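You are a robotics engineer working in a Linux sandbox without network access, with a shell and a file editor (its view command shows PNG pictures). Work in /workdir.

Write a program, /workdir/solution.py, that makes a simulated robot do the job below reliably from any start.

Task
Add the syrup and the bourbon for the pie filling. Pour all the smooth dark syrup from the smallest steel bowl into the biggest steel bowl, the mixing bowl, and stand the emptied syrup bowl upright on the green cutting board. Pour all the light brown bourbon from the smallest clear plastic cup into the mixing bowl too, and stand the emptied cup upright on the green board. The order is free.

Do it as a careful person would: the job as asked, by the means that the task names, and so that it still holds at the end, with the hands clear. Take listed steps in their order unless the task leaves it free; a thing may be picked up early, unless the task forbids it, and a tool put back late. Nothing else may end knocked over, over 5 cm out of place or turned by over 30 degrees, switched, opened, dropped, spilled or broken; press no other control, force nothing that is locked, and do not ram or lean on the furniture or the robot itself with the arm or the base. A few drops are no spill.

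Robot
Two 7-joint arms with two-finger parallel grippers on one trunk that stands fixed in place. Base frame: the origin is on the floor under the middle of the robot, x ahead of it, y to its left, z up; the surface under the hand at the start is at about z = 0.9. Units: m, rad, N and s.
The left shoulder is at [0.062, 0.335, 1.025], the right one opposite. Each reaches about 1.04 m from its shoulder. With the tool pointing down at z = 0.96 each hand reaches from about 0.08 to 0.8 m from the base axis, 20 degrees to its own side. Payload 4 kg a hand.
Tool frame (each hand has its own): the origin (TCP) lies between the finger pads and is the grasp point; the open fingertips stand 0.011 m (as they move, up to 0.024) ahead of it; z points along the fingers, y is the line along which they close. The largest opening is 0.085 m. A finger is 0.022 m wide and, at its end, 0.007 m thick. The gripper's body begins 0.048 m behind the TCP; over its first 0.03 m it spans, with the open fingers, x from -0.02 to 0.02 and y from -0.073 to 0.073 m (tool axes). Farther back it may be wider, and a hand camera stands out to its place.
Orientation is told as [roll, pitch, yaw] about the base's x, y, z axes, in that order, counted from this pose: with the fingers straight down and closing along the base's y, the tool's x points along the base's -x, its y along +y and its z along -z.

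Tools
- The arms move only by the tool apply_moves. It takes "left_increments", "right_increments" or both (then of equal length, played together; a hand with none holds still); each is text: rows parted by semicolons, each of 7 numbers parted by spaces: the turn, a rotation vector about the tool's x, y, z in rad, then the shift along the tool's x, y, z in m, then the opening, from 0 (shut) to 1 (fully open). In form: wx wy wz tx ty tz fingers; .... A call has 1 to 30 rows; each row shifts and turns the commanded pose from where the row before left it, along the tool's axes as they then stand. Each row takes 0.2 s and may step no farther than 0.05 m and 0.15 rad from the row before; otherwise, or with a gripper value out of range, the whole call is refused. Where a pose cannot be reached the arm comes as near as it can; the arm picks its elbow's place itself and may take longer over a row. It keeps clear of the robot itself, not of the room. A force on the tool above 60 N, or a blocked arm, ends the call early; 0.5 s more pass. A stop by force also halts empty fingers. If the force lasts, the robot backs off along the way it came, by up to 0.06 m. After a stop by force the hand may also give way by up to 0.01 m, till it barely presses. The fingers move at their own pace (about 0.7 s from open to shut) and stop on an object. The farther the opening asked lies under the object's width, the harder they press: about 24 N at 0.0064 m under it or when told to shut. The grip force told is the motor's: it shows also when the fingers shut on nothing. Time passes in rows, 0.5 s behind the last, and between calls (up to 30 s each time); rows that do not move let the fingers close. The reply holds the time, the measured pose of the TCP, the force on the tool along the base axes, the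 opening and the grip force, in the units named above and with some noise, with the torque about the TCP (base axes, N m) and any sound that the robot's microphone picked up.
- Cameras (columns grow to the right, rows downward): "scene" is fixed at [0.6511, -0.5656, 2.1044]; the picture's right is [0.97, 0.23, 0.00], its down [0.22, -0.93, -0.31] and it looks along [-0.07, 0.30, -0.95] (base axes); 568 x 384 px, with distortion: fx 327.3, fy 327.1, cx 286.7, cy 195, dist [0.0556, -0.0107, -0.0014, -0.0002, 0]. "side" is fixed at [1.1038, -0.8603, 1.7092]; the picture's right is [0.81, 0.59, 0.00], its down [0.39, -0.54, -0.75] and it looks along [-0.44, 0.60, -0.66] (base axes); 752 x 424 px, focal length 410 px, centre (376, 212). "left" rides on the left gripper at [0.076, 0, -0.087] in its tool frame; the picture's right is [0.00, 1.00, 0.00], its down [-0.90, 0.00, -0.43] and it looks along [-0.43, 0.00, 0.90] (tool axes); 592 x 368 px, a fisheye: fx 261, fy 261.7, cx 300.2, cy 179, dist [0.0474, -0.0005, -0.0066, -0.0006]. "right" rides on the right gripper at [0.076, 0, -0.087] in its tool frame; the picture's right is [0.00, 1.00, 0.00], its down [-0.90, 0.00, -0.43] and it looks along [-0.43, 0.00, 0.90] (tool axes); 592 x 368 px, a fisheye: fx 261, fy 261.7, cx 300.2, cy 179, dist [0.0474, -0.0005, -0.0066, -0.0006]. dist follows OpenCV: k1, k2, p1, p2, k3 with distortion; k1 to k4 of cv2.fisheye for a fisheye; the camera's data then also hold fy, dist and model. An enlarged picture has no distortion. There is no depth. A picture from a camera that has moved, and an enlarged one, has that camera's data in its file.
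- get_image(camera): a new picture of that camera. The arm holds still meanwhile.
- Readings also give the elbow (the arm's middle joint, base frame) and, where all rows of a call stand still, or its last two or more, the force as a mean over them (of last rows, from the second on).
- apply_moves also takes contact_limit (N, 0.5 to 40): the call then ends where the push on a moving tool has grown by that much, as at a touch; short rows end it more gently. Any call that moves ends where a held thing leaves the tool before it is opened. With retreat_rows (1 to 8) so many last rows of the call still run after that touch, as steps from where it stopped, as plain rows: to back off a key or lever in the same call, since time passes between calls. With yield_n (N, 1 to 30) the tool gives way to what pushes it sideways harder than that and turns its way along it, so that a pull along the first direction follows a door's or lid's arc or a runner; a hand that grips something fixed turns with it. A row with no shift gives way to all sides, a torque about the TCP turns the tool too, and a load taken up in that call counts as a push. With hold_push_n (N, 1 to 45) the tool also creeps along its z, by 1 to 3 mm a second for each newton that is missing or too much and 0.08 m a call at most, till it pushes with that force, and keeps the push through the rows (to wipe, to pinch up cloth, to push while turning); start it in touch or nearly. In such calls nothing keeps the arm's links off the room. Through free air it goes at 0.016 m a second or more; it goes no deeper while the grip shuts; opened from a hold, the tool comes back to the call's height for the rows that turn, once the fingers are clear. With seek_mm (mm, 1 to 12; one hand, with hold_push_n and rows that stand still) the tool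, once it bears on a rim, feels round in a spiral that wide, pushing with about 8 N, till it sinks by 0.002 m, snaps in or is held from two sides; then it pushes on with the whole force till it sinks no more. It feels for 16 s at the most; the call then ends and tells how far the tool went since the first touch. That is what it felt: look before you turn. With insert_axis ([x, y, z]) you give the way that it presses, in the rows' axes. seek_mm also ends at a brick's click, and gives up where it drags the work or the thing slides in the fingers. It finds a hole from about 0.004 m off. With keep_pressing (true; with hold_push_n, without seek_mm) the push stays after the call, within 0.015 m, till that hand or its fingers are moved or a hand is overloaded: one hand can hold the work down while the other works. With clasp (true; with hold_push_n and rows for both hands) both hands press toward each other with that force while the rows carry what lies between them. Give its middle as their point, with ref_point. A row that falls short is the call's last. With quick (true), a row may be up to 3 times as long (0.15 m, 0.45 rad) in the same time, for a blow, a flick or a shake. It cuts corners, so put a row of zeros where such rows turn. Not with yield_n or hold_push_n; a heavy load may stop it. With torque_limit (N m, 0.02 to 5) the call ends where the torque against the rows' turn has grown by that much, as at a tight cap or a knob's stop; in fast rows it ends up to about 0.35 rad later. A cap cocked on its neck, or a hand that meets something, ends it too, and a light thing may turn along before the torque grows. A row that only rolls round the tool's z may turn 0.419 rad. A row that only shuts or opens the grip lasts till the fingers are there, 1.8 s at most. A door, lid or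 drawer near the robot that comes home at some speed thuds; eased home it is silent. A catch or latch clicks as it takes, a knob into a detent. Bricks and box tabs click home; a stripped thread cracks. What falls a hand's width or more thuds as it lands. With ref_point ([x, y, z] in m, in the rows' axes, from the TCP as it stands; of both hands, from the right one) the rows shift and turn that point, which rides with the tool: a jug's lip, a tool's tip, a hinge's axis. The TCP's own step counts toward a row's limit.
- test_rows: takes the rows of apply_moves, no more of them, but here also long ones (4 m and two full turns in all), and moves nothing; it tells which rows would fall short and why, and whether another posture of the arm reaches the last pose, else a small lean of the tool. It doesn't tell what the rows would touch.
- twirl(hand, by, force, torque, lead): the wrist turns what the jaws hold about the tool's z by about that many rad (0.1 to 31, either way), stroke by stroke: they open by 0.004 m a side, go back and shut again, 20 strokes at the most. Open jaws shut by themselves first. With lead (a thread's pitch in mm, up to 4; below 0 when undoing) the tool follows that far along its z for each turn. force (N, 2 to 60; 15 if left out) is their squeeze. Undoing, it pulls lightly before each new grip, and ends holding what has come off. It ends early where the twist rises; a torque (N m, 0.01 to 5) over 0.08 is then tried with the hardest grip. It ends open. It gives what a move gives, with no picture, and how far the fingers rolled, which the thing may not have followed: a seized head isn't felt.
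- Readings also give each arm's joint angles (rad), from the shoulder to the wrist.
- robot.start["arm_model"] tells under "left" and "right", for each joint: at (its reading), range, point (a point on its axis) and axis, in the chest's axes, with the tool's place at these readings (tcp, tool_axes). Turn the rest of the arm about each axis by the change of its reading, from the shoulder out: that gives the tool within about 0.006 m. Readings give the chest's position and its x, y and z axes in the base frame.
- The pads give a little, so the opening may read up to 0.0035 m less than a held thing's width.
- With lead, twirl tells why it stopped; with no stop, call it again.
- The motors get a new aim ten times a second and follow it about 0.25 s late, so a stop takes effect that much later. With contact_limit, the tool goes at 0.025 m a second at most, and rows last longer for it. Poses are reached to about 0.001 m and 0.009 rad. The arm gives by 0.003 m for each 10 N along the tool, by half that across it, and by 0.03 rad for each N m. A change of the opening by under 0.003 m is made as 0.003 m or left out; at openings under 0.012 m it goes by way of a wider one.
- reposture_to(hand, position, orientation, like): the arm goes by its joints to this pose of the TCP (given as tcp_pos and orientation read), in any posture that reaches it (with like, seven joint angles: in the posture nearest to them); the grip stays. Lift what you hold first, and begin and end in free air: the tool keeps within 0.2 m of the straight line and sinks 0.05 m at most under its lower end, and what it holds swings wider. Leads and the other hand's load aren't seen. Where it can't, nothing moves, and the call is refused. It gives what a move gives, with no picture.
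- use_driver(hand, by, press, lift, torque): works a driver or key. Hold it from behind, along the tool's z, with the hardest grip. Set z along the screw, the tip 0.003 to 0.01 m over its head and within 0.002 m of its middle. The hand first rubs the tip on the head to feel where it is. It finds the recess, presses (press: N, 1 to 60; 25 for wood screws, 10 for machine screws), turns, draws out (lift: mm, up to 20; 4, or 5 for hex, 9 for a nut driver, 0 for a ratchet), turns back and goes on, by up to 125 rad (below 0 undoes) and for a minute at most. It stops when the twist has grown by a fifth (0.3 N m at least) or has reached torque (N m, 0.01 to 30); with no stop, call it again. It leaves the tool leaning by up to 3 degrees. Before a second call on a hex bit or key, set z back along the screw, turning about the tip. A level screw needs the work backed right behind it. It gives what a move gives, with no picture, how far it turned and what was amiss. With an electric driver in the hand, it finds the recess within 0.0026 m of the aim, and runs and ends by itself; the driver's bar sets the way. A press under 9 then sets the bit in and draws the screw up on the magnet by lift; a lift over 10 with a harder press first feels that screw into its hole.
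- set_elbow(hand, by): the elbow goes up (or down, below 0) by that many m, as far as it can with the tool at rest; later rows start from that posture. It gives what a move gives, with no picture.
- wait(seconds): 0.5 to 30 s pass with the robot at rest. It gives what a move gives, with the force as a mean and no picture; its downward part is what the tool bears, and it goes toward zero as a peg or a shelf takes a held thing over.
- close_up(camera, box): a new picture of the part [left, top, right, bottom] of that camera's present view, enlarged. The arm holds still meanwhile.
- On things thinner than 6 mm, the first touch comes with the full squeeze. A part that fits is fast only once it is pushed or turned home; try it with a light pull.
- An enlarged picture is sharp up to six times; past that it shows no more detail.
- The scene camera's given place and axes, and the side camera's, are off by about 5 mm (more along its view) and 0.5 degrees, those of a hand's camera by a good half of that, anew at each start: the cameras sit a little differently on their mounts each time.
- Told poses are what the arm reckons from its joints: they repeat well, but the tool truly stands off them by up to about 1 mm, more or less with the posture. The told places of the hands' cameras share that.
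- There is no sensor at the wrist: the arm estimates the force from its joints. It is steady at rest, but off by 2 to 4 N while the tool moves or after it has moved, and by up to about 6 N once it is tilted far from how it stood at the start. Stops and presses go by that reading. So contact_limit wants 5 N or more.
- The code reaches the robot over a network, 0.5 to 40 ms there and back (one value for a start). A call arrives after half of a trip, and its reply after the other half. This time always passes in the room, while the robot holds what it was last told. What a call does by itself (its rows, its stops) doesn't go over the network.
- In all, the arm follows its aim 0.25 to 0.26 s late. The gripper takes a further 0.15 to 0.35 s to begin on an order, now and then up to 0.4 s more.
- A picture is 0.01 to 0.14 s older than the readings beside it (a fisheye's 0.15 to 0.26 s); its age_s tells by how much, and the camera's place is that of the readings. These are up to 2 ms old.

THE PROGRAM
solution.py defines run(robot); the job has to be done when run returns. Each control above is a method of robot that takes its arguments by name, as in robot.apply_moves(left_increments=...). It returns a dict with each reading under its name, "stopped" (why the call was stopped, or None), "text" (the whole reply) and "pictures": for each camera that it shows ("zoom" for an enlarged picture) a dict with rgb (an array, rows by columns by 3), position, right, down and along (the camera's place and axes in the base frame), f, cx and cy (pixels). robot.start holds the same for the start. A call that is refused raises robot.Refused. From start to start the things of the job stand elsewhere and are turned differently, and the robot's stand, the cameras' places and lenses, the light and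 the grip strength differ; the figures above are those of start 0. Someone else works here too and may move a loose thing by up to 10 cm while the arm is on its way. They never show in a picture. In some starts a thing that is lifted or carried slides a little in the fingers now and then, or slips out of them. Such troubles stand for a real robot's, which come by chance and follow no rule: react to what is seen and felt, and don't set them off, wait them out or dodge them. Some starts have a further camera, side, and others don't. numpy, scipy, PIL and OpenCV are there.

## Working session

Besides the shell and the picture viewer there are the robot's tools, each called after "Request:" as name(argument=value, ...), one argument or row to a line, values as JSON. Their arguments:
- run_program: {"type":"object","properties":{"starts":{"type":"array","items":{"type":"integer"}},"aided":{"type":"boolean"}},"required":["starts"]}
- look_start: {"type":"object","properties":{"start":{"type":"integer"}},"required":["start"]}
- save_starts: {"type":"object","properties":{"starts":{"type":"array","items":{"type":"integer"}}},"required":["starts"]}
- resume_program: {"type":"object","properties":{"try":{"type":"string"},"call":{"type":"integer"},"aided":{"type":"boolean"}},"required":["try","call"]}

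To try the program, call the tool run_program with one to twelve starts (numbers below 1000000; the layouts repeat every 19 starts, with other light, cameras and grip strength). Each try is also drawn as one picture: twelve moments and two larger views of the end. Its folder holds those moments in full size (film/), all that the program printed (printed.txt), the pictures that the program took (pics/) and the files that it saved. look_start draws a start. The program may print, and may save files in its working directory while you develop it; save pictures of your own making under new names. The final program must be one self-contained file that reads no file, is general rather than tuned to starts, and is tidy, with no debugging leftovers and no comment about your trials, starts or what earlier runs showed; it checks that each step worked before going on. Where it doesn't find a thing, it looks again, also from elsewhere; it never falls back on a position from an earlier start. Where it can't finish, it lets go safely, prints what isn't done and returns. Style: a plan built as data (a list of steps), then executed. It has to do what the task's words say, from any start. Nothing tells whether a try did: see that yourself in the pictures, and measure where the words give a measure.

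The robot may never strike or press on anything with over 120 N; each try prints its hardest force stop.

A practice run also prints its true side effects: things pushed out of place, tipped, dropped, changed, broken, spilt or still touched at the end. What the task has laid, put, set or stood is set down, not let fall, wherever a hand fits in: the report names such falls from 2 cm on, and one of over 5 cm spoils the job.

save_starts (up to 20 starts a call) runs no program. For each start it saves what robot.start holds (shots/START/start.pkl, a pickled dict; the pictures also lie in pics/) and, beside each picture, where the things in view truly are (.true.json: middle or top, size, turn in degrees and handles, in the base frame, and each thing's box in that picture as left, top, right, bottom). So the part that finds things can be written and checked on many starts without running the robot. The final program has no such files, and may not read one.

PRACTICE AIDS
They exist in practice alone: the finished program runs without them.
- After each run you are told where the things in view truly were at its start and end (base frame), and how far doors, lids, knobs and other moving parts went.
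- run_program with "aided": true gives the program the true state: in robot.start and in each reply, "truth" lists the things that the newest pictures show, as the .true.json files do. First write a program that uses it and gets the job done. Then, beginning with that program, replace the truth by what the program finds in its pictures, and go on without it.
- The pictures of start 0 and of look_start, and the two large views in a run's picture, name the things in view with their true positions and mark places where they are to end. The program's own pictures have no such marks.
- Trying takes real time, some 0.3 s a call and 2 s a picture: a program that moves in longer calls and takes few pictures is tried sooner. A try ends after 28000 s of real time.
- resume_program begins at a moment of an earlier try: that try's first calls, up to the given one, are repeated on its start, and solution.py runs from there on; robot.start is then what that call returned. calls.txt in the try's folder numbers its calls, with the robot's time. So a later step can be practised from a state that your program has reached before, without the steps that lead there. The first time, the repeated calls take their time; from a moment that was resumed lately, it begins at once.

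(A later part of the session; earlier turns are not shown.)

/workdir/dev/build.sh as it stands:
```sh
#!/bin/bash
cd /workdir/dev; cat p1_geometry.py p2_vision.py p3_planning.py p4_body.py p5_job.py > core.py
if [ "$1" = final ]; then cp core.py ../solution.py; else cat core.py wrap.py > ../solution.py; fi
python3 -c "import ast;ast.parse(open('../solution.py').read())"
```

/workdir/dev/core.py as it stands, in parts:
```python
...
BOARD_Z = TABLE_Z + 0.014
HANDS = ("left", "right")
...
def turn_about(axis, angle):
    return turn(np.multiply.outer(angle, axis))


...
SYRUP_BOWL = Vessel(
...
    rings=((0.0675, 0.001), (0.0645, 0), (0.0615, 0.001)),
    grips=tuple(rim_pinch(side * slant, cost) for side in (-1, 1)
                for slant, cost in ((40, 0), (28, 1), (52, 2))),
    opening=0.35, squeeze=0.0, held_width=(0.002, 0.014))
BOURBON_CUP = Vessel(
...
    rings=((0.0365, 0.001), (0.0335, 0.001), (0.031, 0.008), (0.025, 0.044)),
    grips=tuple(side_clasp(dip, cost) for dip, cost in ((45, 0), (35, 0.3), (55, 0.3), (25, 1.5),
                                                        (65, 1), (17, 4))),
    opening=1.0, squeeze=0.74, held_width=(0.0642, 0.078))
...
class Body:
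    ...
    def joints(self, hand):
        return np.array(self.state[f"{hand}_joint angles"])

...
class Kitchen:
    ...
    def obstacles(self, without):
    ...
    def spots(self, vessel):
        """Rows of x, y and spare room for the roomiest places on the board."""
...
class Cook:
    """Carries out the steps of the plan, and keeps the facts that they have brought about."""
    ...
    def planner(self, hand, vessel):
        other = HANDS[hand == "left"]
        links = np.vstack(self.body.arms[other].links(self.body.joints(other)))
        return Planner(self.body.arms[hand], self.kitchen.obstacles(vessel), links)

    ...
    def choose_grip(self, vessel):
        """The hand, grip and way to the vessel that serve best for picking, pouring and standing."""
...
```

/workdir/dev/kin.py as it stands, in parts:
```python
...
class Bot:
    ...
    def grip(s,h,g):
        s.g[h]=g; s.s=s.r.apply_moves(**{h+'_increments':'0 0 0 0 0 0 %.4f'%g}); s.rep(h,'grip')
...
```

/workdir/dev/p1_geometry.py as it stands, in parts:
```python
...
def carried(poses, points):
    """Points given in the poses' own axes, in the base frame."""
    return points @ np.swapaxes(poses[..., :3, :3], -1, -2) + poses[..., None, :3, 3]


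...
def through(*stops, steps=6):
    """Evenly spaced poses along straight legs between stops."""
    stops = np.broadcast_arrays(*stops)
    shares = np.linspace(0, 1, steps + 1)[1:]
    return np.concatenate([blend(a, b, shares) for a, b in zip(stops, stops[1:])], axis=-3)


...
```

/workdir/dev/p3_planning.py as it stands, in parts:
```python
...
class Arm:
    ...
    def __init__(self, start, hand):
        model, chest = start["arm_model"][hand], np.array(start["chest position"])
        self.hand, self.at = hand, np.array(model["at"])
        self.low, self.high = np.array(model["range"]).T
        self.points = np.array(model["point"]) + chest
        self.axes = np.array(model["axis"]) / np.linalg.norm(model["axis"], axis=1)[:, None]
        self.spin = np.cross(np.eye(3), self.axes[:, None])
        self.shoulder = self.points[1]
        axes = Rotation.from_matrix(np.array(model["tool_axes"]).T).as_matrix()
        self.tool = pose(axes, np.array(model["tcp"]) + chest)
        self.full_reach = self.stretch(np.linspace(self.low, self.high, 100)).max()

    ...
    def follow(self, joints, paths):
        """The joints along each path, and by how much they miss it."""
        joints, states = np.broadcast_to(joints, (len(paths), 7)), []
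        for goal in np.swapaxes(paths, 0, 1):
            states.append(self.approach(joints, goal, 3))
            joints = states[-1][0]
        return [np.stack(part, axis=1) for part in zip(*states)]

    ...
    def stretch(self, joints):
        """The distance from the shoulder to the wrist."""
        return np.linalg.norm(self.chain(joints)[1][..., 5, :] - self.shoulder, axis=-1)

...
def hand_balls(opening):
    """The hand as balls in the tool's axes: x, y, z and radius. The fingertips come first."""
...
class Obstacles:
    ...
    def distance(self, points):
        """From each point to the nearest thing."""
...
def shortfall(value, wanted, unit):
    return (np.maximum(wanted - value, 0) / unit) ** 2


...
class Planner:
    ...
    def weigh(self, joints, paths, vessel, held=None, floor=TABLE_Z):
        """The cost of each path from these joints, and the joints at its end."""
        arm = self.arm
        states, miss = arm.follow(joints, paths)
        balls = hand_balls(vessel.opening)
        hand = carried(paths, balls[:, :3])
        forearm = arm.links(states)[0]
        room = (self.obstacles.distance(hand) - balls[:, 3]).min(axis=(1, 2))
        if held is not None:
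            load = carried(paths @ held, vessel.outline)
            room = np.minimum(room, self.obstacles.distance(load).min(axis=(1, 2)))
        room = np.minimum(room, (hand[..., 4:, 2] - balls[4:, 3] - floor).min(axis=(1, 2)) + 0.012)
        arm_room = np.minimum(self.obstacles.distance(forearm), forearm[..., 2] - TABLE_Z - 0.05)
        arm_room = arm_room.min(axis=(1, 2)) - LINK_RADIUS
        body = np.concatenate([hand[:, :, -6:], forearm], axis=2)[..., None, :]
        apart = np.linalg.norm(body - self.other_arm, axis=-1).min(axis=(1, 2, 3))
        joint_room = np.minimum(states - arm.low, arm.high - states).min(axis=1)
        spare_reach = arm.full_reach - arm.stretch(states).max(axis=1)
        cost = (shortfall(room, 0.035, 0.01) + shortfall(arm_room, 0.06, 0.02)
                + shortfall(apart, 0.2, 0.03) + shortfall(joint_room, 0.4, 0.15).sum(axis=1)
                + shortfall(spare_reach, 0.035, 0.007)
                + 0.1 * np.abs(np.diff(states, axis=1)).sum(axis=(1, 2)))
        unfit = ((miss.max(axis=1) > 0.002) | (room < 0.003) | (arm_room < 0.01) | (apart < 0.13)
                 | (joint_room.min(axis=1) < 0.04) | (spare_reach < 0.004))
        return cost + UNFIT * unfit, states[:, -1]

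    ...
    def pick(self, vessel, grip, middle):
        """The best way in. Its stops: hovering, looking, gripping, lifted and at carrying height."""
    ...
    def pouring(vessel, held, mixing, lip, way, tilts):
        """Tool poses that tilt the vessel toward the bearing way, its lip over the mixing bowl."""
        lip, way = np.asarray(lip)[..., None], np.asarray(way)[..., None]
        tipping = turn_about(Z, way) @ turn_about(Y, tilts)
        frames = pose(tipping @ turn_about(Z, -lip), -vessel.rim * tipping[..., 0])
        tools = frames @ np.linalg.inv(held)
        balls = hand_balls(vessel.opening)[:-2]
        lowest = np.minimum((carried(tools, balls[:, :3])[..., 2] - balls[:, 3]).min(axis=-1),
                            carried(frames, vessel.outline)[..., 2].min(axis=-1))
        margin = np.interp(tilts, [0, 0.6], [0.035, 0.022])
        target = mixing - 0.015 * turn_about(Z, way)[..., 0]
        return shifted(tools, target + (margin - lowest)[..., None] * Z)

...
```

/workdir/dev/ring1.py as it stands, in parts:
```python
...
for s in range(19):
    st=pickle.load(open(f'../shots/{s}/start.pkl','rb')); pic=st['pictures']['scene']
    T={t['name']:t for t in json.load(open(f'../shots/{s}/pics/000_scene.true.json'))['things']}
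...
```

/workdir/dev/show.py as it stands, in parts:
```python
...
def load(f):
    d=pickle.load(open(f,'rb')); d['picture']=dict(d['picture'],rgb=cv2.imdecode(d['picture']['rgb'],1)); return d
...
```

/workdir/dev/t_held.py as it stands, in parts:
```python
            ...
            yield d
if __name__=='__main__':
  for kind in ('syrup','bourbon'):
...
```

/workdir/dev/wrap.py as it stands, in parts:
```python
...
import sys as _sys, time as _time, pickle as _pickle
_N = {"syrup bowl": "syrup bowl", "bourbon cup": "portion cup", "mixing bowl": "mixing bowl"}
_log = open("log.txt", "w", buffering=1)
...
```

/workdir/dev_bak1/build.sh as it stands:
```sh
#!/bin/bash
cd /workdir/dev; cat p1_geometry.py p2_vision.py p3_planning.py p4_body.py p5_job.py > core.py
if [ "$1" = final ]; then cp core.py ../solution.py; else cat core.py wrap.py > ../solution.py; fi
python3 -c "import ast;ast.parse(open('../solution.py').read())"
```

```bash
cd /workdir/dev; python3 - <<'E'
s=open('p3_planning.py').read()
s=s.replace("self.full_reach = self.stretch(np.linspace(self.low, self.high, 100)).max()","self.full_reach = 0.98 * self.stretch(np.linspace(self.low, self.high, 100)).max()")
s=s.replace("shortfall(spare_reach, 0.035, 0.007)","shortfall(spare_reach, 0.03, 0.008)")
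open('p3_planning.py','w').write(s)
E
./build.sh; cat > t_plan.py <<'E'
import pickle,json,sys,time,types
from core import *
import core
def world(s):
    st=pickle.load(open(f'../shots/{s}/start.pkl','rb')); T={}
    import glob
    for f in glob.glob(f'../shots/{s}/pics/*.true.json'):
        d=json.load(open(f)); d=d if isinstance(d,list) else d['things']
        for t in d: T[t['name']]=t
    c=Cook(types.SimpleNamespace(start=st)); k=c.kitchen; c.body.state=dict(st)
    for h in HANDS:
        a=c.body.arms[h]; c.body.state[h+'_joint angles']=[np.radians(65)*np.sign(a.shoulder[1])*a.axes[0,2],0.05,0,1.35,0,1.3,-0.7]
    m=np.array(T['mixing bowl']['centre'][:2]); k.rims[MIXING_BOWL]=np.r_[m,1.022]
    k.others=[(m+o,r) for o,r in (((-.117,.218),.088),((-.005,.443),.076),((-.087,.602),.084),((.035,.25),.06),((.138,.311),.06))]
    b=m+[-.058,-.166]; R=turn_about(Z,np.radians(2))
    k.corners=np.array([[-.235,-.305,0],[.235,-.305,0],[.235,.305,0],[-.235,.305,0]])@R.T+np.r_[b,BOARD_Z]
    def box(c,hx,hy): return np.array([(c[0]+x,c[1]+y,0) for x in np.arange(-hx,hx,.003) for y in np.arange(-hy,hy,.003)])
    k.slim=np.vstack([box(m+[-.046,-.285],.155,.017),box(m+[-.053,-.40],.13,.025)]); k.bulky=box(m+[.03,-.29],.085,.04)
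    return c,T
if __name__=='__main__':
  for s in map(int,sys.argv[1:]):
    c,T=world(s); k=c.kitchen; o=[]
    k.rims[BOURBON_CUP]=np.r_[T['portion cup']['centre'][:2],.945]; k.rims[SYRUP_BOWL]=np.r_[T['syrup bowl']['centre'][:2],.948]
    for v in (SYRUP_BOWL,BOURBON_CUP):
        t=time.time(); hand,grip,pick=c.choose_grip(v); t=time.time()-t
        P=c.planner(hand,v); held=np.linalg.inv(grip.tool)
        pour=P.pour(v,grip,held,pick.last_joints,pick.stops[-1],k.rims[MIXING_BOWL]); sp=k.spots(v)
        stand=P.stand(v,held,pour.last_joints,pour.stops[0],sp); f=(stand.stops[-1]@held)[:3,3]; k.rims[v]=f
        room=sp[np.linalg.norm(sp[:,:2]-f[:2],axis=1).argmin(),2]
        o.append('%s%d pick %.1f pour %.1f stand %.1f at %s room %.0f (%.0fs)'%(hand[0],v.grips.index(grip),pick.cost,pour.cost,stand.cost,(f[:2]-k.rims[MIXING_BOWL][:2]).round(2),room*1e3,t))
    print(s,' | '.join(o),flush=True)
E
(python3 t_plan.py 0 1 2 3 4 5 6 7 8 9 > /tmp/a.txt &  python3 t_plan.py 10 11 12 13 14 15 16 17 18 > /tmp/b.txt; wait); cat /tmp/a.txt /tmp/b.txt
```

```text
0 l0 pick 0.2 pour 3.1 stand 0.3 at [-0.18 -0.16] room 33 (4s) | l0 pick 0.2 pour 3.2 stand 0.3 at [-0.23 -0.02] room 40 (3s)
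1 l0 pick 0.1 pour 3.0 stand 0.3 at [-0.18 -0.16] room 33 (3s) | r2 pick 2.6 pour 3.4 stand 1.9 at [-0.23  0.02] room 40 (3s)
2 l0 pick 0.1 pour 3.0 stand 1.3 at [-0.23  0.06] room 26 (3s) | l0 pick 0.1 pour 3.2 stand 0.4 at [-0.22 -0.2 ] room 36 (3s)
3 l0 pick 0.1 pour 3.1 stand 0.3 at [-0.18 -0.16] room 33 (3s) | l4 pick 6.7 pour 552.2 stand 9.0 at [-0.24  0.07] room 30 (1s)
4 r0 pick 0.1 pour 3.3 stand 1.7 at [-0.21 -0.16] room 45 (6s) | r0 pick 0.1 pour 3.2 stand 4.7 at [-0.23 -0.35] room 18 (2s)
5 l0 pick 0.2 pour 3.1 stand 0.3 at [-0.19 -0.17] room 36 (3s) | r0 pick 0.1 pour 3.4 stand 6.1 at [-0.23 -0.35] room 18 (2s)
6 l0 pick 0.1 pour 3.0 stand 0.3 at [-0.19 -0.17] room 36 (3s) | l0 pick 0.1 pour 3.0 stand 0.6 at [-0.23 -0.  ] room 40 (2s)
7 l0 pick 0.1 pour 3.0 stand 0.3 at [-0.19 -0.16] room 33 (3s) | r4 pick 1.9 pour 3.5 stand 0.9 at [-0.23  0.02] room 40 (2s)
8 l0 pick 0.1 pour 3.0 stand 0.3 at [-0.19 -0.17] room 36 (4s) | r2 pick 1.3 pour 3.2 stand 2.1 at [-0.23  0.02] room 40 (2s)
9 l0 pick 0.2 pour 3.1 stand 1.6 at [-0.23  0.06] room 26 (4s) | r0 pick 0.1 pour 3.2 stand 1.1 at [-0.15 -0.16] room 36 (3s)
10 l0 pick 0.2 pour 3.0 stand 0.4 at [-0.18 -0.16] room 33 (3s) | r1 pick 1.2 pour 3.2 stand 1.2 at [-0.23  0.02] room 40 (2s)
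11 l0 pick 0.3 pour 3.2 stand 0.3 at [-0.19 -0.17] room 36 (5s) | r3 pick 2.3 pour 3.2 stand 2.8 at [-0.23  0.02] room 40 (2s)
12 l0 pick 0.2 pour 3.1 stand 0.3 at [-0.19 -0.17] room 36 (3s) | r1 pick 3.9 pour 3.2 stand 5.8 at [-0.23 -0.35] room 18 (2s)
13 l0 pick 0.1 pour 3.0 stand 0.3 at [-0.19 -0.17] room 36 (4s) | r2 pick 0.4 pour 3.4 stand 2.7 at [-0.22  0.05] room 44 (4s)
14 l0 pick 0.1 pour 3.0 stand 1.3 at [-0.23  0.06] room 26 (3s) | l0 pick 0.1 pour 3.2 stand 0.4 at [-0.22 -0.2 ] room 36 (3s)
15 l0 pick 0.1 pour 3.0 stand 1.6 at [-0.23  0.06] room 26 (2s) | r0 pick 0.1 pour 3.2 stand 0.8 at [-0.15 -0.16] room 36 (2s)
16 l3 pick 0.1 pour 3.3 stand 0.7 at [-0.22 -0.17] room 29 (3s) | r1 pick 1.2 pour 3.3 stand 1.9 at [-0.22  0.01] room 43 (1s)
17 l0 pick 0.1 pour 3.0 stand 1.6 at [-0.23  0.06] room 26 (3s) | r0 pick 2.7 pour 3.3 stand 1.1 at [-0.15 -0.16] room 36 (2s)
18 l0 pick 0.1 pour 3.0 stand 0.4 at [-0.18 -0.16] room 33 (3s) | r2 pick 0.4 pour 3.5 stand 1.8 at [-0.23  0.02] room 40 (2s)
```

```bash
cd /workdir/dev; cat > t_p3.py <<'E'
from t_plan import *
c,T=world(3); k=c.kitchen; v=BOURBON_CUP
k.rims[BOURBON_CUP]=np.r_[T['portion cup']['centre'][:2],.945]; k.rims[SYRUP_BOWL]=np.r_[k.rims[MIXING_BOWL][:2]+[-.18,-.16],.962]
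for hand in HANDS:
    P=c.planner(hand,v)
    for g in v.grips:
        w=P.pick(v,g,k.rims[v]); held=np.linalg.inv(g.tool)
        po=P.pour(v,g,held,w.last_joints,w.stops[-1],k.rims[MIXING_BOWL])
        f=w.stops[2][:3,2]; q=P.arm.follow(w.first_joints,through(*w.stops,steps=4)[None])[0][0]
        b=hand_balls(1); hb=carried(through(*w.stops,steps=4),b[:,:3]); room=P.obstacles.distance(hb)-b[:,3]
        print(hand,v.grips.index(g),'pick %.1f pour %.1f'%(w.cost,po.cost),'heading %.0f'%np.degrees(np.arctan2(f[1],f[0])),'stretch %.3f'%P.arm.stretch(q).max(),'room %.3f'%room.min(),np.unravel_index(room.argmin(),room.shape),'jr %.2f'%np.minimum(q-P.arm.low,P.arm.high-q).min(),w.last_joints.round(1))
E
python3 t_p3.py
```

```text
left 0 pick 1018.7 pour 2.8 heading 26 stretch 0.688 room -0.009 (np.int64(7), np.int64(8)) jr 0.71 [ 0.8  0.8  0.5  0.8  0.3  1.1 -1.1]
left 1 pick 1025.2 pour 2.9 heading -78 stretch 0.697 room -0.015 (np.int64(6), np.int64(9)) jr 0.59 [-0.2  1.  -0.8  0.8 -0.3  1.1  1.2]
left 2 pick 761.2 pour 10.2 heading 18 stretch 0.698 room -0.000 (np.int64(7), np.int64(16)) jr 0.63 [ 0.6  0.7  0.3  0.8  0.3  1.2 -0.9]
left 3 pick 1025.6 pour 2.9 heading -78 stretch 0.683 room -0.014 (np.int64(5), np.int64(7)) jr 0.70 [-0.2  1.1 -1.   0.8 -0.2  1.1  1.3]
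left 4 pick 6.7 pour 552.2 heading -22 stretch 0.702 room 0.009 (np.int64(7), np.int64(16)) jr 0.57 [ 0.3  0.7 -0.1  0.8  0.1  1.2 -0. ]
left 5 pick 1031.3 pour 2.9 heading -78 stretch 0.680 room -0.014 (np.int64(6), np.int64(7)) jr 0.71 [-0.3  1.2 -1.1  0.7 -0.2  1.   1.4]
right 0 pick 1017.1 pour 3.2 heading 67 stretch 0.689 room -0.006 (np.int64(7), np.int64(6)) jr 0.67 [ 0.1  0.9 -0.5  0.8 -0.2  1.   0.9]
right 1 pick 1011.8 pour 3.1 heading 75 stretch 0.689 room 0.002 (np.int64(7), np.int64(4)) jr 0.65 [-0.   1.  -0.7  0.8 -0.3  1.   1.1]
right 2 pick 760.4 pour 3.4 heading 19 stretch 0.680 room -0.000 (np.int64(7), np.int64(16)) jr 0.75 [ 0.5  0.7  0.   0.8  0.1  1.  -0.2]
right 3 pick 767.6 pour 2.9 heading 75 stretch 0.680 room 0.004 (np.int64(7), np.int64(4)) jr 0.72 [-0.1  1.1 -0.8  0.8 -0.3  0.9  1.3]
right 4 pick 775.3 pour 3.5 heading 27 stretch 0.727 room 0.005 (np.int64(7), np.int64(8)) jr 0.27 [ 0.4  0.7 -0.1  0.8  0.1  1.2 -0. ]
right 5 pick 1030.6 pour 3.0 heading 83 stretch 0.700 room 0.012 (np.int64(7), np.int64(6)) jr 0.55 [-0.2  1.2 -1.1  0.8 -0.3  1.   1.4]
```

```bash
cd /workdir/dev && ls -la && cat build.sh && cat p1_geometry.py
```

```text
total 7432
drwxr-xr-x 3 agent agent    4096 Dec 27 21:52 .
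drwxr-xr-x 8 agent agent    4096 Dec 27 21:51 ..
drwxr-xr-x 2 agent agent    4096 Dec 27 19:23 __pycache__
-rw-r--r-- 1 agent agent    1229 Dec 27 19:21 ana1.py
-rwxr-xr-x 1 agent agent     271 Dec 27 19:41 build.sh
-rw-r--r-- 1 agent agent   60218 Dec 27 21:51 core.py
-rw-r--r-- 1 agent agent     668 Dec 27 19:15 grid.py
-rw-r--r-- 1 agent agent    5967 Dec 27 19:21 kin.py
-rw-r--r-- 1 agent agent 1758029 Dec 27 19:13 m0.png
-rw-r--r-- 1 agent agent 1806829 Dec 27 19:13 m1.png
-rw-r--r-- 1 agent agent 1687444 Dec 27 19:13 m2.png
-rw-r--r-- 1 agent agent  330045 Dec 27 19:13 m3.png
-rw-r--r-- 1 agent agent     999 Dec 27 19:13 mont.py
-rw-r--r-- 1 agent agent     697 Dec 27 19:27 null.py
-rw-r--r-- 1 agent agent    6617 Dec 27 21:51 p1_geometry.py
-rw-r--r-- 1 agent agent   10722 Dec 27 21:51 p2_vision.py
-rw-r--r-- 1 agent agent   14430 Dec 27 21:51 p3_planning.py
-rw-r--r-- 1 agent agent   14329 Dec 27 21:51 p4_body.py
-rw-r--r-- 1 agent agent   14120 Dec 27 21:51 p5_job.py
-rw-r--r-- 1 agent agent     933 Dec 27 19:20 prof.py
-rw-r--r-- 1 agent agent    1862 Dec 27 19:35 ring0.py
-rw-r--r-- 1 agent agent    1983 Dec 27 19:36 ring1.py
-rw-r--r-- 1 agent agent    1414 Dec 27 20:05 show.py
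-rw-r--r-- 1 agent agent     867 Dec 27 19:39 t_board.py
-rw-r--r-- 1 agent agent     697 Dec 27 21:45 t_board2.py
-rw-r--r-- 1 agent agent    1259 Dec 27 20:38 t_fill.py
-rw-r--r-- 1 agent agent    1323 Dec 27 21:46 t_held.py
-rw-r--r-- 1 agent agent     829 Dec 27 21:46 t_mask.py
-rw-r--r-- 1 agent agent     903 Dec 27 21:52 t_p3.py
-rw-r--r-- 1 agent agent    2089 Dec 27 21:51 t_plan.py
-rw-r--r-- 1 agent agent 1793575 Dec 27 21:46 v.png
-rw-r--r-- 1 agent agent    5594 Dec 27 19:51 wrap.py
#!/bin/bash
cd /workdir/dev; cat p1_geometry.py p2_vision.py p3_planning.py p4_body.py p5_job.py > core.py
if [ "$1" = final ]; then cp core.py ../solution.py; else cat core.py wrap.py > ../solution.py; fi
python3 -c "import ast;ast.parse(open('../solution.py').read())"
"""Pour the syrup and the bourbon into the mixing bowl and stand both vessels on the green board.

Vessels are found by their round rims: first with a fixed camera, then closely with the camera of
the hand that takes them. Grip, pouring direction and standing place are chosen by following each
choice with a model of the arm and weighing reach, joint room and clearance.

A vessel's frame has its origin in the middle of its rim and z along its axis, out of its mouth.
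"""
from collections import Counter, defaultdict
from dataclasses import dataclass
from itertools import product
from typing import Callable

import cv2
import numpy as np
from scipy.ndimage import maximum_filter
from scipy.spatial.transform import Rotation

TABLE_Z = 0.9
BOARD_Z = TABLE_Z + 0.014
HANDS = ("left", "right")
X, Y, Z = np.eye(3)


class Trouble(Exception):
    """A step did not work."""


class Awkward(Trouble):
    """A step can't be done with the vessel as it is held."""


# ---------------------------------------------------------------- poses (4 x 4, stacked freely)

def pose(rotation=np.eye(3), position=np.zeros(3)):
    shape = np.broadcast_shapes(np.shape(rotation)[:-2], np.shape(position)[:-1])
    out = np.zeros(shape + (4, 4))
    out[..., :3, :3], out[..., :3, 3], out[..., 3, 3] = rotation, position, 1
    return out


def turn(vector):
    vector = np.array(vector, float)
    return Rotation.from_rotvec(vector.reshape(-1, 3)).as_matrix().reshape(vector.shape + (3,))


def turn_about(axis, angle):
    return turn(np.multiply.outer(angle, axis))


def turn_vector(rotation):
    flat = Rotation.from_matrix(np.array(rotation).reshape(-1, 3, 3))
    return flat.as_rotvec().reshape(rotation.shape[:-1])


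def shifted(poses, offset):
    return pose(position=offset) @ poses


def backed(tool, distance):
    return tool @ pose(position=-distance * Z)


def carried(poses, points):
    """Points given in the poses' own axes, in the base frame."""
    return points @ np.swapaxes(poses[..., :3, :3], -1, -2) + poses[..., None, :3, 3]


def blend(start, end, shares):
    """Poses at these shares of the straight way from start to end, along a new third-last axis."""
    start, end, shares = start[..., None, :, :], end[..., None, :, :], np.asarray(shares)[:, None]
    swing = turn_vector(np.swapaxes(start[..., :3, :3], -1, -2) @ end[..., :3, :3])
    return pose(start[..., :3, :3] @ turn(swing * shares),
                start[..., :3, 3] * (1 - shares) + end[..., :3, 3] * shares)


def eased(count):
    return (1 - np.cos(np.linspace(0, np.pi, count + 1)[1:])) / 2


def through(*stops, steps=6):
    """Evenly spaced poses along straight legs between stops."""
    stops = np.broadcast_arrays(*stops)
    shares = np.linspace(0, 1, steps + 1)[1:]
    return np.concatenate([blend(a, b, shares) for a, b in zip(stops, stops[1:])], axis=-3)


def gap_between(a, b):
    """Distance and angle between two poses."""
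    step = np.linalg.inv(a) @ b
    return np.linalg.norm(step[:3, 3]), np.linalg.norm(turn_vector(step[:3, :3]))


def lean_of(frame):
    return np.arccos(np.clip(frame[2, 2], -1, 1))


def circle(radius, z, count):
    angles = np.arange(count) * 2 * np.pi / count
    return np.c_[radius * np.cos(angles), radius * np.sin(angles), np.full(count, z)]


def tool_facing(forward, camera_side, position):
    return pose(np.c_[camera_side, np.cross(forward, camera_side), forward], position)


def tool_dipping(dip, position):
    """The tool pointing along x and down by dip, closing level, its camera on top."""
    return tool_facing([np.cos(dip), 0, -np.sin(dip)], [np.sin(dip), 0, np.cos(dip)], position)


# ---------------------------------------------------------------- the things of the job

@dataclass(frozen=True, eq=False)
class Grip:
    tool: np.ndarray        # the tool's pose in the vessel's frame
    lips: tuple             # bearings round the rim where the stream misses the fingers
    cost: float


def rim_pinch(slant, cost):
    """One finger inside a bowl's wall, above the liquid, and one outside, slanted along the rim."""
    flare, radius, deepest, fingertip = np.radians(20), 0.0615, 0.021, 0.024
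    side, slant = np.sign(slant), np.radians(abs(slant))
    depth = deepest - 0.011 * np.sin(slant)
    down_wall, along_rim = np.array([np.sin(flare), 0, -np.cos(flare)]), side * Y
    forward = np.cos(slant) * down_wall + np.sin(slant) * along_rim
    camera_side = np.cos(slant) * along_rim - np.sin(slant) * down_wall
    position = -radius * X + forward * (depth / np.cos(slant) - fingertip)
    lips = tuple(-side * np.radians([0, 15, 30, 45]))
    return Grip(tool_facing(forward, camera_side, position), lips, cost)


def side_clasp(dip, cost):
    """Both fingers outside a cup, just under its rim, where it is stiffest."""
    lips = tuple(np.radians([-45, -25, 0, 25, 45]))
    return Grip(tool_dipping(np.radians(dip), -0.011 * Z), lips, cost)


@dataclass(frozen=True, eq=False)
class Vessel:
    name: str
    rim: float              # radius of the middle of the rolled rim
    bead: float             # half the rolled rim's width
    height: float           # of the rim over the foot
    wall: tuple = ()        # radius and depth under the rim, down to the foot
    rings: tuple = ()       # radius and depth of the circles that show from above
    grips: tuple = ()
    opening: float = 1.0    # of the fingers on the way in and out
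    squeeze: float = 0.0    # the opening asked to hold it; thin plastic cracks in a full squeeze
    held_width: tuple = ()  # the least and the most that the fingers read on it

    @property
    def radius(self):
        return self.rim + self.bead

    @property
    def outline(self):
        return np.vstack([circle(radius, -depth, 10) for radius, depth in self.wall])


MIXING_BOWL = Vessel("mixing bowl", 0.143, 0.004, 0.108)
SYRUP_BOWL = Vessel(
    "syrup bowl", 0.0645, 0.0035, 0.048, wall=((0.068, 0), (0.055, 0.025), (0.033, 0.048)),
    rings=((0.0675, 0.001), (0.0645, 0), (0.0615, 0.001)),
    grips=tuple(rim_pinch(side * slant, cost) for side in (-1, 1)
                for slant, cost in ((40, 0), (28, 1), (52, 2))),
    opening=0.35, squeeze=0.0, held_width=(0.002, 0.014))
BOURBON_CUP = Vessel(
    "bourbon cup", 0.035, 0.002, 0.045, wall=((0.037, 0), (0.026, 0.045)),
    rings=((0.0365, 0.001), (0.0335, 0.001), (0.031, 0.008), (0.025, 0.044)),
    grips=tuple(side_clasp(dip, cost) for dip, cost in ((45, 0), (35, 0.3), (55, 0.3), (25, 1.5),
                                                        (65, 1), (17, 4))),
    opening=1.0, squeeze=0.74, held_width=(0.0642, 0.078))
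```

```bash
cd /workdir/dev && cat p2_vision.py
```

```text
# ---------------------------------------------------------------- pictures

SEARCH_MIDDLE, SEARCH_HALF = np.array([0.65, -0.1]), (0.55, 0.75)
SLIDE_RANGE = np.array([0.012, 0.003, 0.012, 0.28])     # shift along the tool's axes, swing about its y
LEAST_SEEN = 0.55           # a rim of which less shows counts for less


def project(picture, points):
    offset = points - picture["position"]
    x, y, z = (offset @ picture[axis] for axis in ("right", "down", "along"))
    k = picture.get("dist")
    if picture.get("model") == "fisheye":
        off_axis = np.hypot(x, y) + 1e-9
        angle = np.arctan2(off_axis, z)
        gain = angle * np.polyval([*k[::-1], 1], angle ** 2) / off_axis
        x, y = x * gain, y * gain
    else:
        z = np.maximum(z, 1e-3)
        x, y = x / z, y / z
        if k is not None:
            r2 = np.minimum(x * x + y * y, 2.0)
            gain = np.polyval([k[4], k[1], k[0], 1], r2)
            x, y = (x * gain + 2 * k[2] * x * y + k[3] * (r2 + 2 * x * x),
                    y * gain + 2 * k[3] * x * y + k[2] * (r2 + 2 * y * y))
    fy = picture.get("fy", picture["f"])
    return np.stack([picture["f"] * x + picture["cx"], fy * y + picture["cy"]], axis=-1)


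def open_view(picture, balls):
    """The pixels that none of these balls (x, y, z and radius) covers."""
    view = np.ones(picture["rgb"].shape[:2], np.uint8)
    for middle, radius in zip(balls[:, :3], balls[:, 3]):
        sight = middle - picture["position"]
        if sight @ picture["along"] > 1.5 * radius:
            facing = Rotation.align_vectors([sight], [Z])[0].as_matrix()
            outline = project(picture, carried(pose(facing, middle), circle(radius, 0, 16)))
            cv2.fillConvexPoly(view, outline.clip(-2e4, 2e4).astype(np.int32), 0)
    return view


class Plan:
    """A picture laid out on the xy plane of a frame: rows along its x, columns along its y."""

    def __init__(self, picture, frame, half, cell):
        self.frame, self.cell, self.eye = frame, cell, picture["position"]
        self.middle = np.ceil(np.broadcast_to(half, 2) / cell).astype(int)
        cells = np.moveaxis(np.indices(2 * self.middle + 1), 0, -1)
        self.points = self.point(cells)
        pixels = (project(picture, self.points) - 0.5).astype(np.float32)
        rgb = picture["rgb"].astype(np.float32)
        stride = np.linalg.norm(np.diff(pixels, axis=0), axis=-1)
        if np.median(stride) > 1.3:
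            rgb = cv2.GaussianBlur(rgb, (0, 0), min(0.4 * float(np.median(stride)), 4))
        self.rgb = cv2.remap(rgb, pixels, None, cv2.INTER_CUBIC, borderMode=cv2.BORDER_REPLICATE)
        self.rgb = self.rgb.clip(0, 255)
        self.seen = cv2.remap(picture["open"], pixels, None, cv2.INTER_NEAREST) > 0
        self._edges = None

    def point(self, cells):
        return ((cells - self.middle) * self.cell) @ self.frame[:3, :2].T + self.frame[:3, 3]

    def cells_behind(self, points):
        """Where points in space show in the plan."""
        inverse = np.linalg.inv(self.frame)
        eye, rays = inverse[:3] @ [*self.eye, 1], (points - self.eye) @ inverse[:3, :3].T
        return (eye[:2] - rays[..., :2] * eye[2] / rays[..., 2:]) / self.cell + self.middle

    @property
    def edges(self):
        """Each cell's edge direction as a doubled angle, nearly free of contrast and sign."""
        if self._edges is None:
            light = np.log(cv2.GaussianBlur(self.rgb, (0, 0), 0.8) + 25)
            gx, gy = cv2.Sobel(light, -1, 0, 1) / 8, cv2.Sobel(light, -1, 1, 0) / 8
            weight = self.seen / ((gx * gx + gy * gy).mean(axis=2) + 0.02 ** 2)
            self._edges = ((gx * gx - gy * gy).mean(axis=2) * weight,
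                           (2 * gx * gy).mean(axis=2) * weight)
        return self._edges

    def roundness(self, radius, band):
        """For each cell, how fully edges follow a circle round it, from 0 to 1."""
        size = int((radius + 3 * band) / self.cell) + 1
        x, y = np.mgrid[-size:size + 1, -size:size + 1] * self.cell
        ring = np.exp(-0.5 * ((np.hypot(x, y) - radius) / band) ** 2)
        ring, twice = ring / ring.sum(), 2 * np.arctan2(y, x)
        cos, sin, seen = (cv2.filter2D(part, -1, ring * wave, borderType=cv2.BORDER_CONSTANT)
                          for part, wave in zip((*self.edges, self.seen.astype(np.float32)),
                                                (np.cos(twice), np.sin(twice), 1)))
        return (cos + sin) / np.maximum(seen, LEAST_SEEN)

    def rings(self, radius, least):
        """Score and middle of every circle of this radius, the best first."""
        score = self.roundness(radius, 1.5 * self.cell)
        peaks = np.argwhere((score == maximum_filter(score, 15)) & (score > least))
        return sorted(((score[i, j], self.point(np.array([i, j]))) for i, j in peaks),
                      key=lambda ring: -ring[0])


def table_plan(picture, z):
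    return Plan(picture, pose(position=[*SEARCH_MIDDLE, z]), SEARCH_HALF, 0.002)


def rim_near(picture, vessel, frame, span):
    """Score and frame of the vessel's rim, sought in the frame's plane within span of it."""
    cell = vessel.bead / 3
    plan = Plan(picture, frame, vessel.radius + 2 * vessel.bead + span, cell)
    score = plan.roundness(vessel.rim, 0.7 * vessel.bead)
    score[np.linalg.norm(plan.points - frame[:3, 3], axis=-1) > span] = 0
    i, j = np.unravel_index(score.argmax(), score.shape)
    if score[i, j] <= 0:
        return 0.0, frame
    top = np.maximum(score[i - 2:i + 3, j - 2:j + 3] - 0.85 * score[i, j], 0)
    nudge = (np.mgrid[-2:3, -2:3] * top).sum(axis=(1, 2)) / top.sum()
    return float(score[i, j]), pose(frame[:3, :3], plan.point(np.array([i, j]) + nudge))


def seat_in_fingers(picture, vessel, tool, held):
    """Score and tool-axes frame of a held vessel that may have slid or swung between the pads."""
    plan = Plan(picture, tool @ held, vessel.radius + 0.03, vessel.bead / 3)
    layers = np.dstack([*plan.edges, plan.seen.astype(np.float32)])
    rings = np.array([circle(radius, -depth, 48) for radius, depth in vessel.rings])
    best = np.zeros(4)
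    for reach, blur in ((1, 3.0), (0.35, 2.0), (0.12, 1.5)):
        steps = np.array(list(product(*(np.linspace(-1, 1, count) for count in (9, 3, 9, 9)))))
        trials = best + steps * reach * SLIDE_RANGE
        seats = pose(turn_about(Y, trials[:, 3]), trials[:, :3]) @ held
        cells = plan.cells_behind(carried(tool @ seats, rings.reshape(-1, 3))).astype(np.float32)
        cos, sin, seen = np.moveaxis(cv2.remap(cv2.GaussianBlur(layers, (0, 0), blur),
                                               cells[..., 1], cells[..., 0], cv2.INTER_LINEAR), -1, 0)
        cells = cells.reshape(len(trials), *rings.shape[:2], 2)
        along = (np.roll(cells, 1, axis=2) - np.roll(cells, -1, axis=2)).reshape(len(trials), -1, 2)
        twice = 2 * np.arctan2(along[..., 1], along[..., 0])
        score = -(cos * np.cos(twice) + sin * np.sin(twice)).mean(axis=1)
        score /= np.maximum(seen.mean(axis=1), LEAST_SEEN)
        index = np.argmax(score - 0.03 * ((trials / SLIDE_RANGE) ** 2).sum(axis=1))
        best = trials[index]
    return float(score[index]), seats[index]


def round_things(picture):
    """Middle and radius of the middle-sized bowls and cups."""
    plan = table_plan(picture, TABLE_Z + 0.06)
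    rings = [(score + 3 * radius, middle[:2], radius) for radius in np.arange(0.048, 0.096, 0.004)
             for score, middle in plan.rings(radius, 0.55)]
    things = []
    for _, middle, radius in sorted(rings, key=lambda ring: -ring[0]):
        if all(np.linalg.norm(middle - other) > 0.75 * (radius + size) for other, size in things):
            things.append((middle, radius))
    return things


def greenness(rgb):
    return (rgb[..., 1] - rgb[..., 0]) / (rgb[..., 1] + 20)


def disc(radius, cell):
    return cv2.getStructuringElement(cv2.MORPH_ELLIPSE, (2 * round(radius / cell) + 1,) * 2)


def opened(mask, radius, cell):
    """The mask without its parts that are narrower than a disc of this radius."""
    return cv2.morphologyEx(mask.astype(np.uint8), cv2.MORPH_OPEN, disc(radius, cell)) > 0


def board_corners(plan):
    """The corners of the rectangle round the large green patches, or None."""
    green = (greenness(cv2.GaussianBlur(plan.rgb, (0, 0), 1)) > 0.17) & plan.seen
    green = opened(green, 0.006, plan.cell)
    _, labels, stats, _ = cv2.connectedComponentsWithStats(green.astype(np.uint8))
    areas = stats[1:, cv2.CC_STAT_AREA] * plan.cell ** 2
    if areas.sum() < 0.04:
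        return None
    cells = np.argwhere(np.isin(labels, 1 + np.flatnonzero(areas > 0.1 * areas.max())))
    return plan.point(cv2.boxPoints(cv2.minAreaRect(cells.astype(np.float32))))


def inside(corners, points, margin=0.0):
    """Whether points lie over the rectangle, at least margin from its edges."""
    offset = points[..., :2] - corners[:, :2].mean(axis=0)
    sides = corners[[1, 3], :2] - corners[0, :2]
    lengths = np.linalg.norm(sides, axis=1)
    return (np.abs(offset @ sides.T) / lengths < lengths / 2 - margin).all(axis=-1)


def hidden_by(picture, plan, vessel, middle):
    """The cells of a plan that an upright vessel hides from the camera."""
    rays = plan.points - picture["position"]
    hidden = np.zeros(plan.seen.shape, bool)
    for z in np.linspace(middle[2] - vessel.height, middle[2], 5):
        crossing = picture["position"] + rays * (z - picture["position"][2]) / rays[..., 2:]
        hidden |= np.linalg.norm(crossing[..., :2] - middle[:2], axis=-1) < vessel.radius + 0.008
    return hidden


def board_clutter(plan, board):
    """Those of a plan's board cells that something lies on."""
    light = np.log(plan.rgb[..., 1] + 10)
    green = greenness(cv2.GaussianBlur(plan.rgb, (0, 0), 0.003 / plan.cell))
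    plain = board & (green > 0.17)
    if not plain.any():
        return board
    grain = np.abs(cv2.GaussianBlur(light, (0, 0), 0.7) - cv2.GaussianBlur(light, (0, 0), 3)) * board
    grain = cv2.GaussianBlur(grain, (0, 0), 0.004 / plan.cell)
    worn = np.percentile(grain[board], 60)
    covered = ((light < np.median(light[plain]) - 0.7) | (green < np.median(green[plain]) - 0.34)
               | (grain > max(2.2 * worn, 0.02)))
    return opened(covered & board, 0.003, plan.cell)


def brown_share(picture, vessel, frame):
    """The share of the vessel's mouth in which a brown liquid shows."""
    plan = Plan(picture, frame, vessel.rim, vessel.rim / 30)
    mouth = np.linalg.norm(plan.points - frame[:3, 3], axis=-1) < vessel.rim - 2 * vessel.bead
    red, green, blue = np.moveaxis(plan.rgb, -1, 0)
    return float(np.mean((plan.seen & (red > 1.2 * green + 2) & (red > 1.2 * blue + 2))[mouth]))
```

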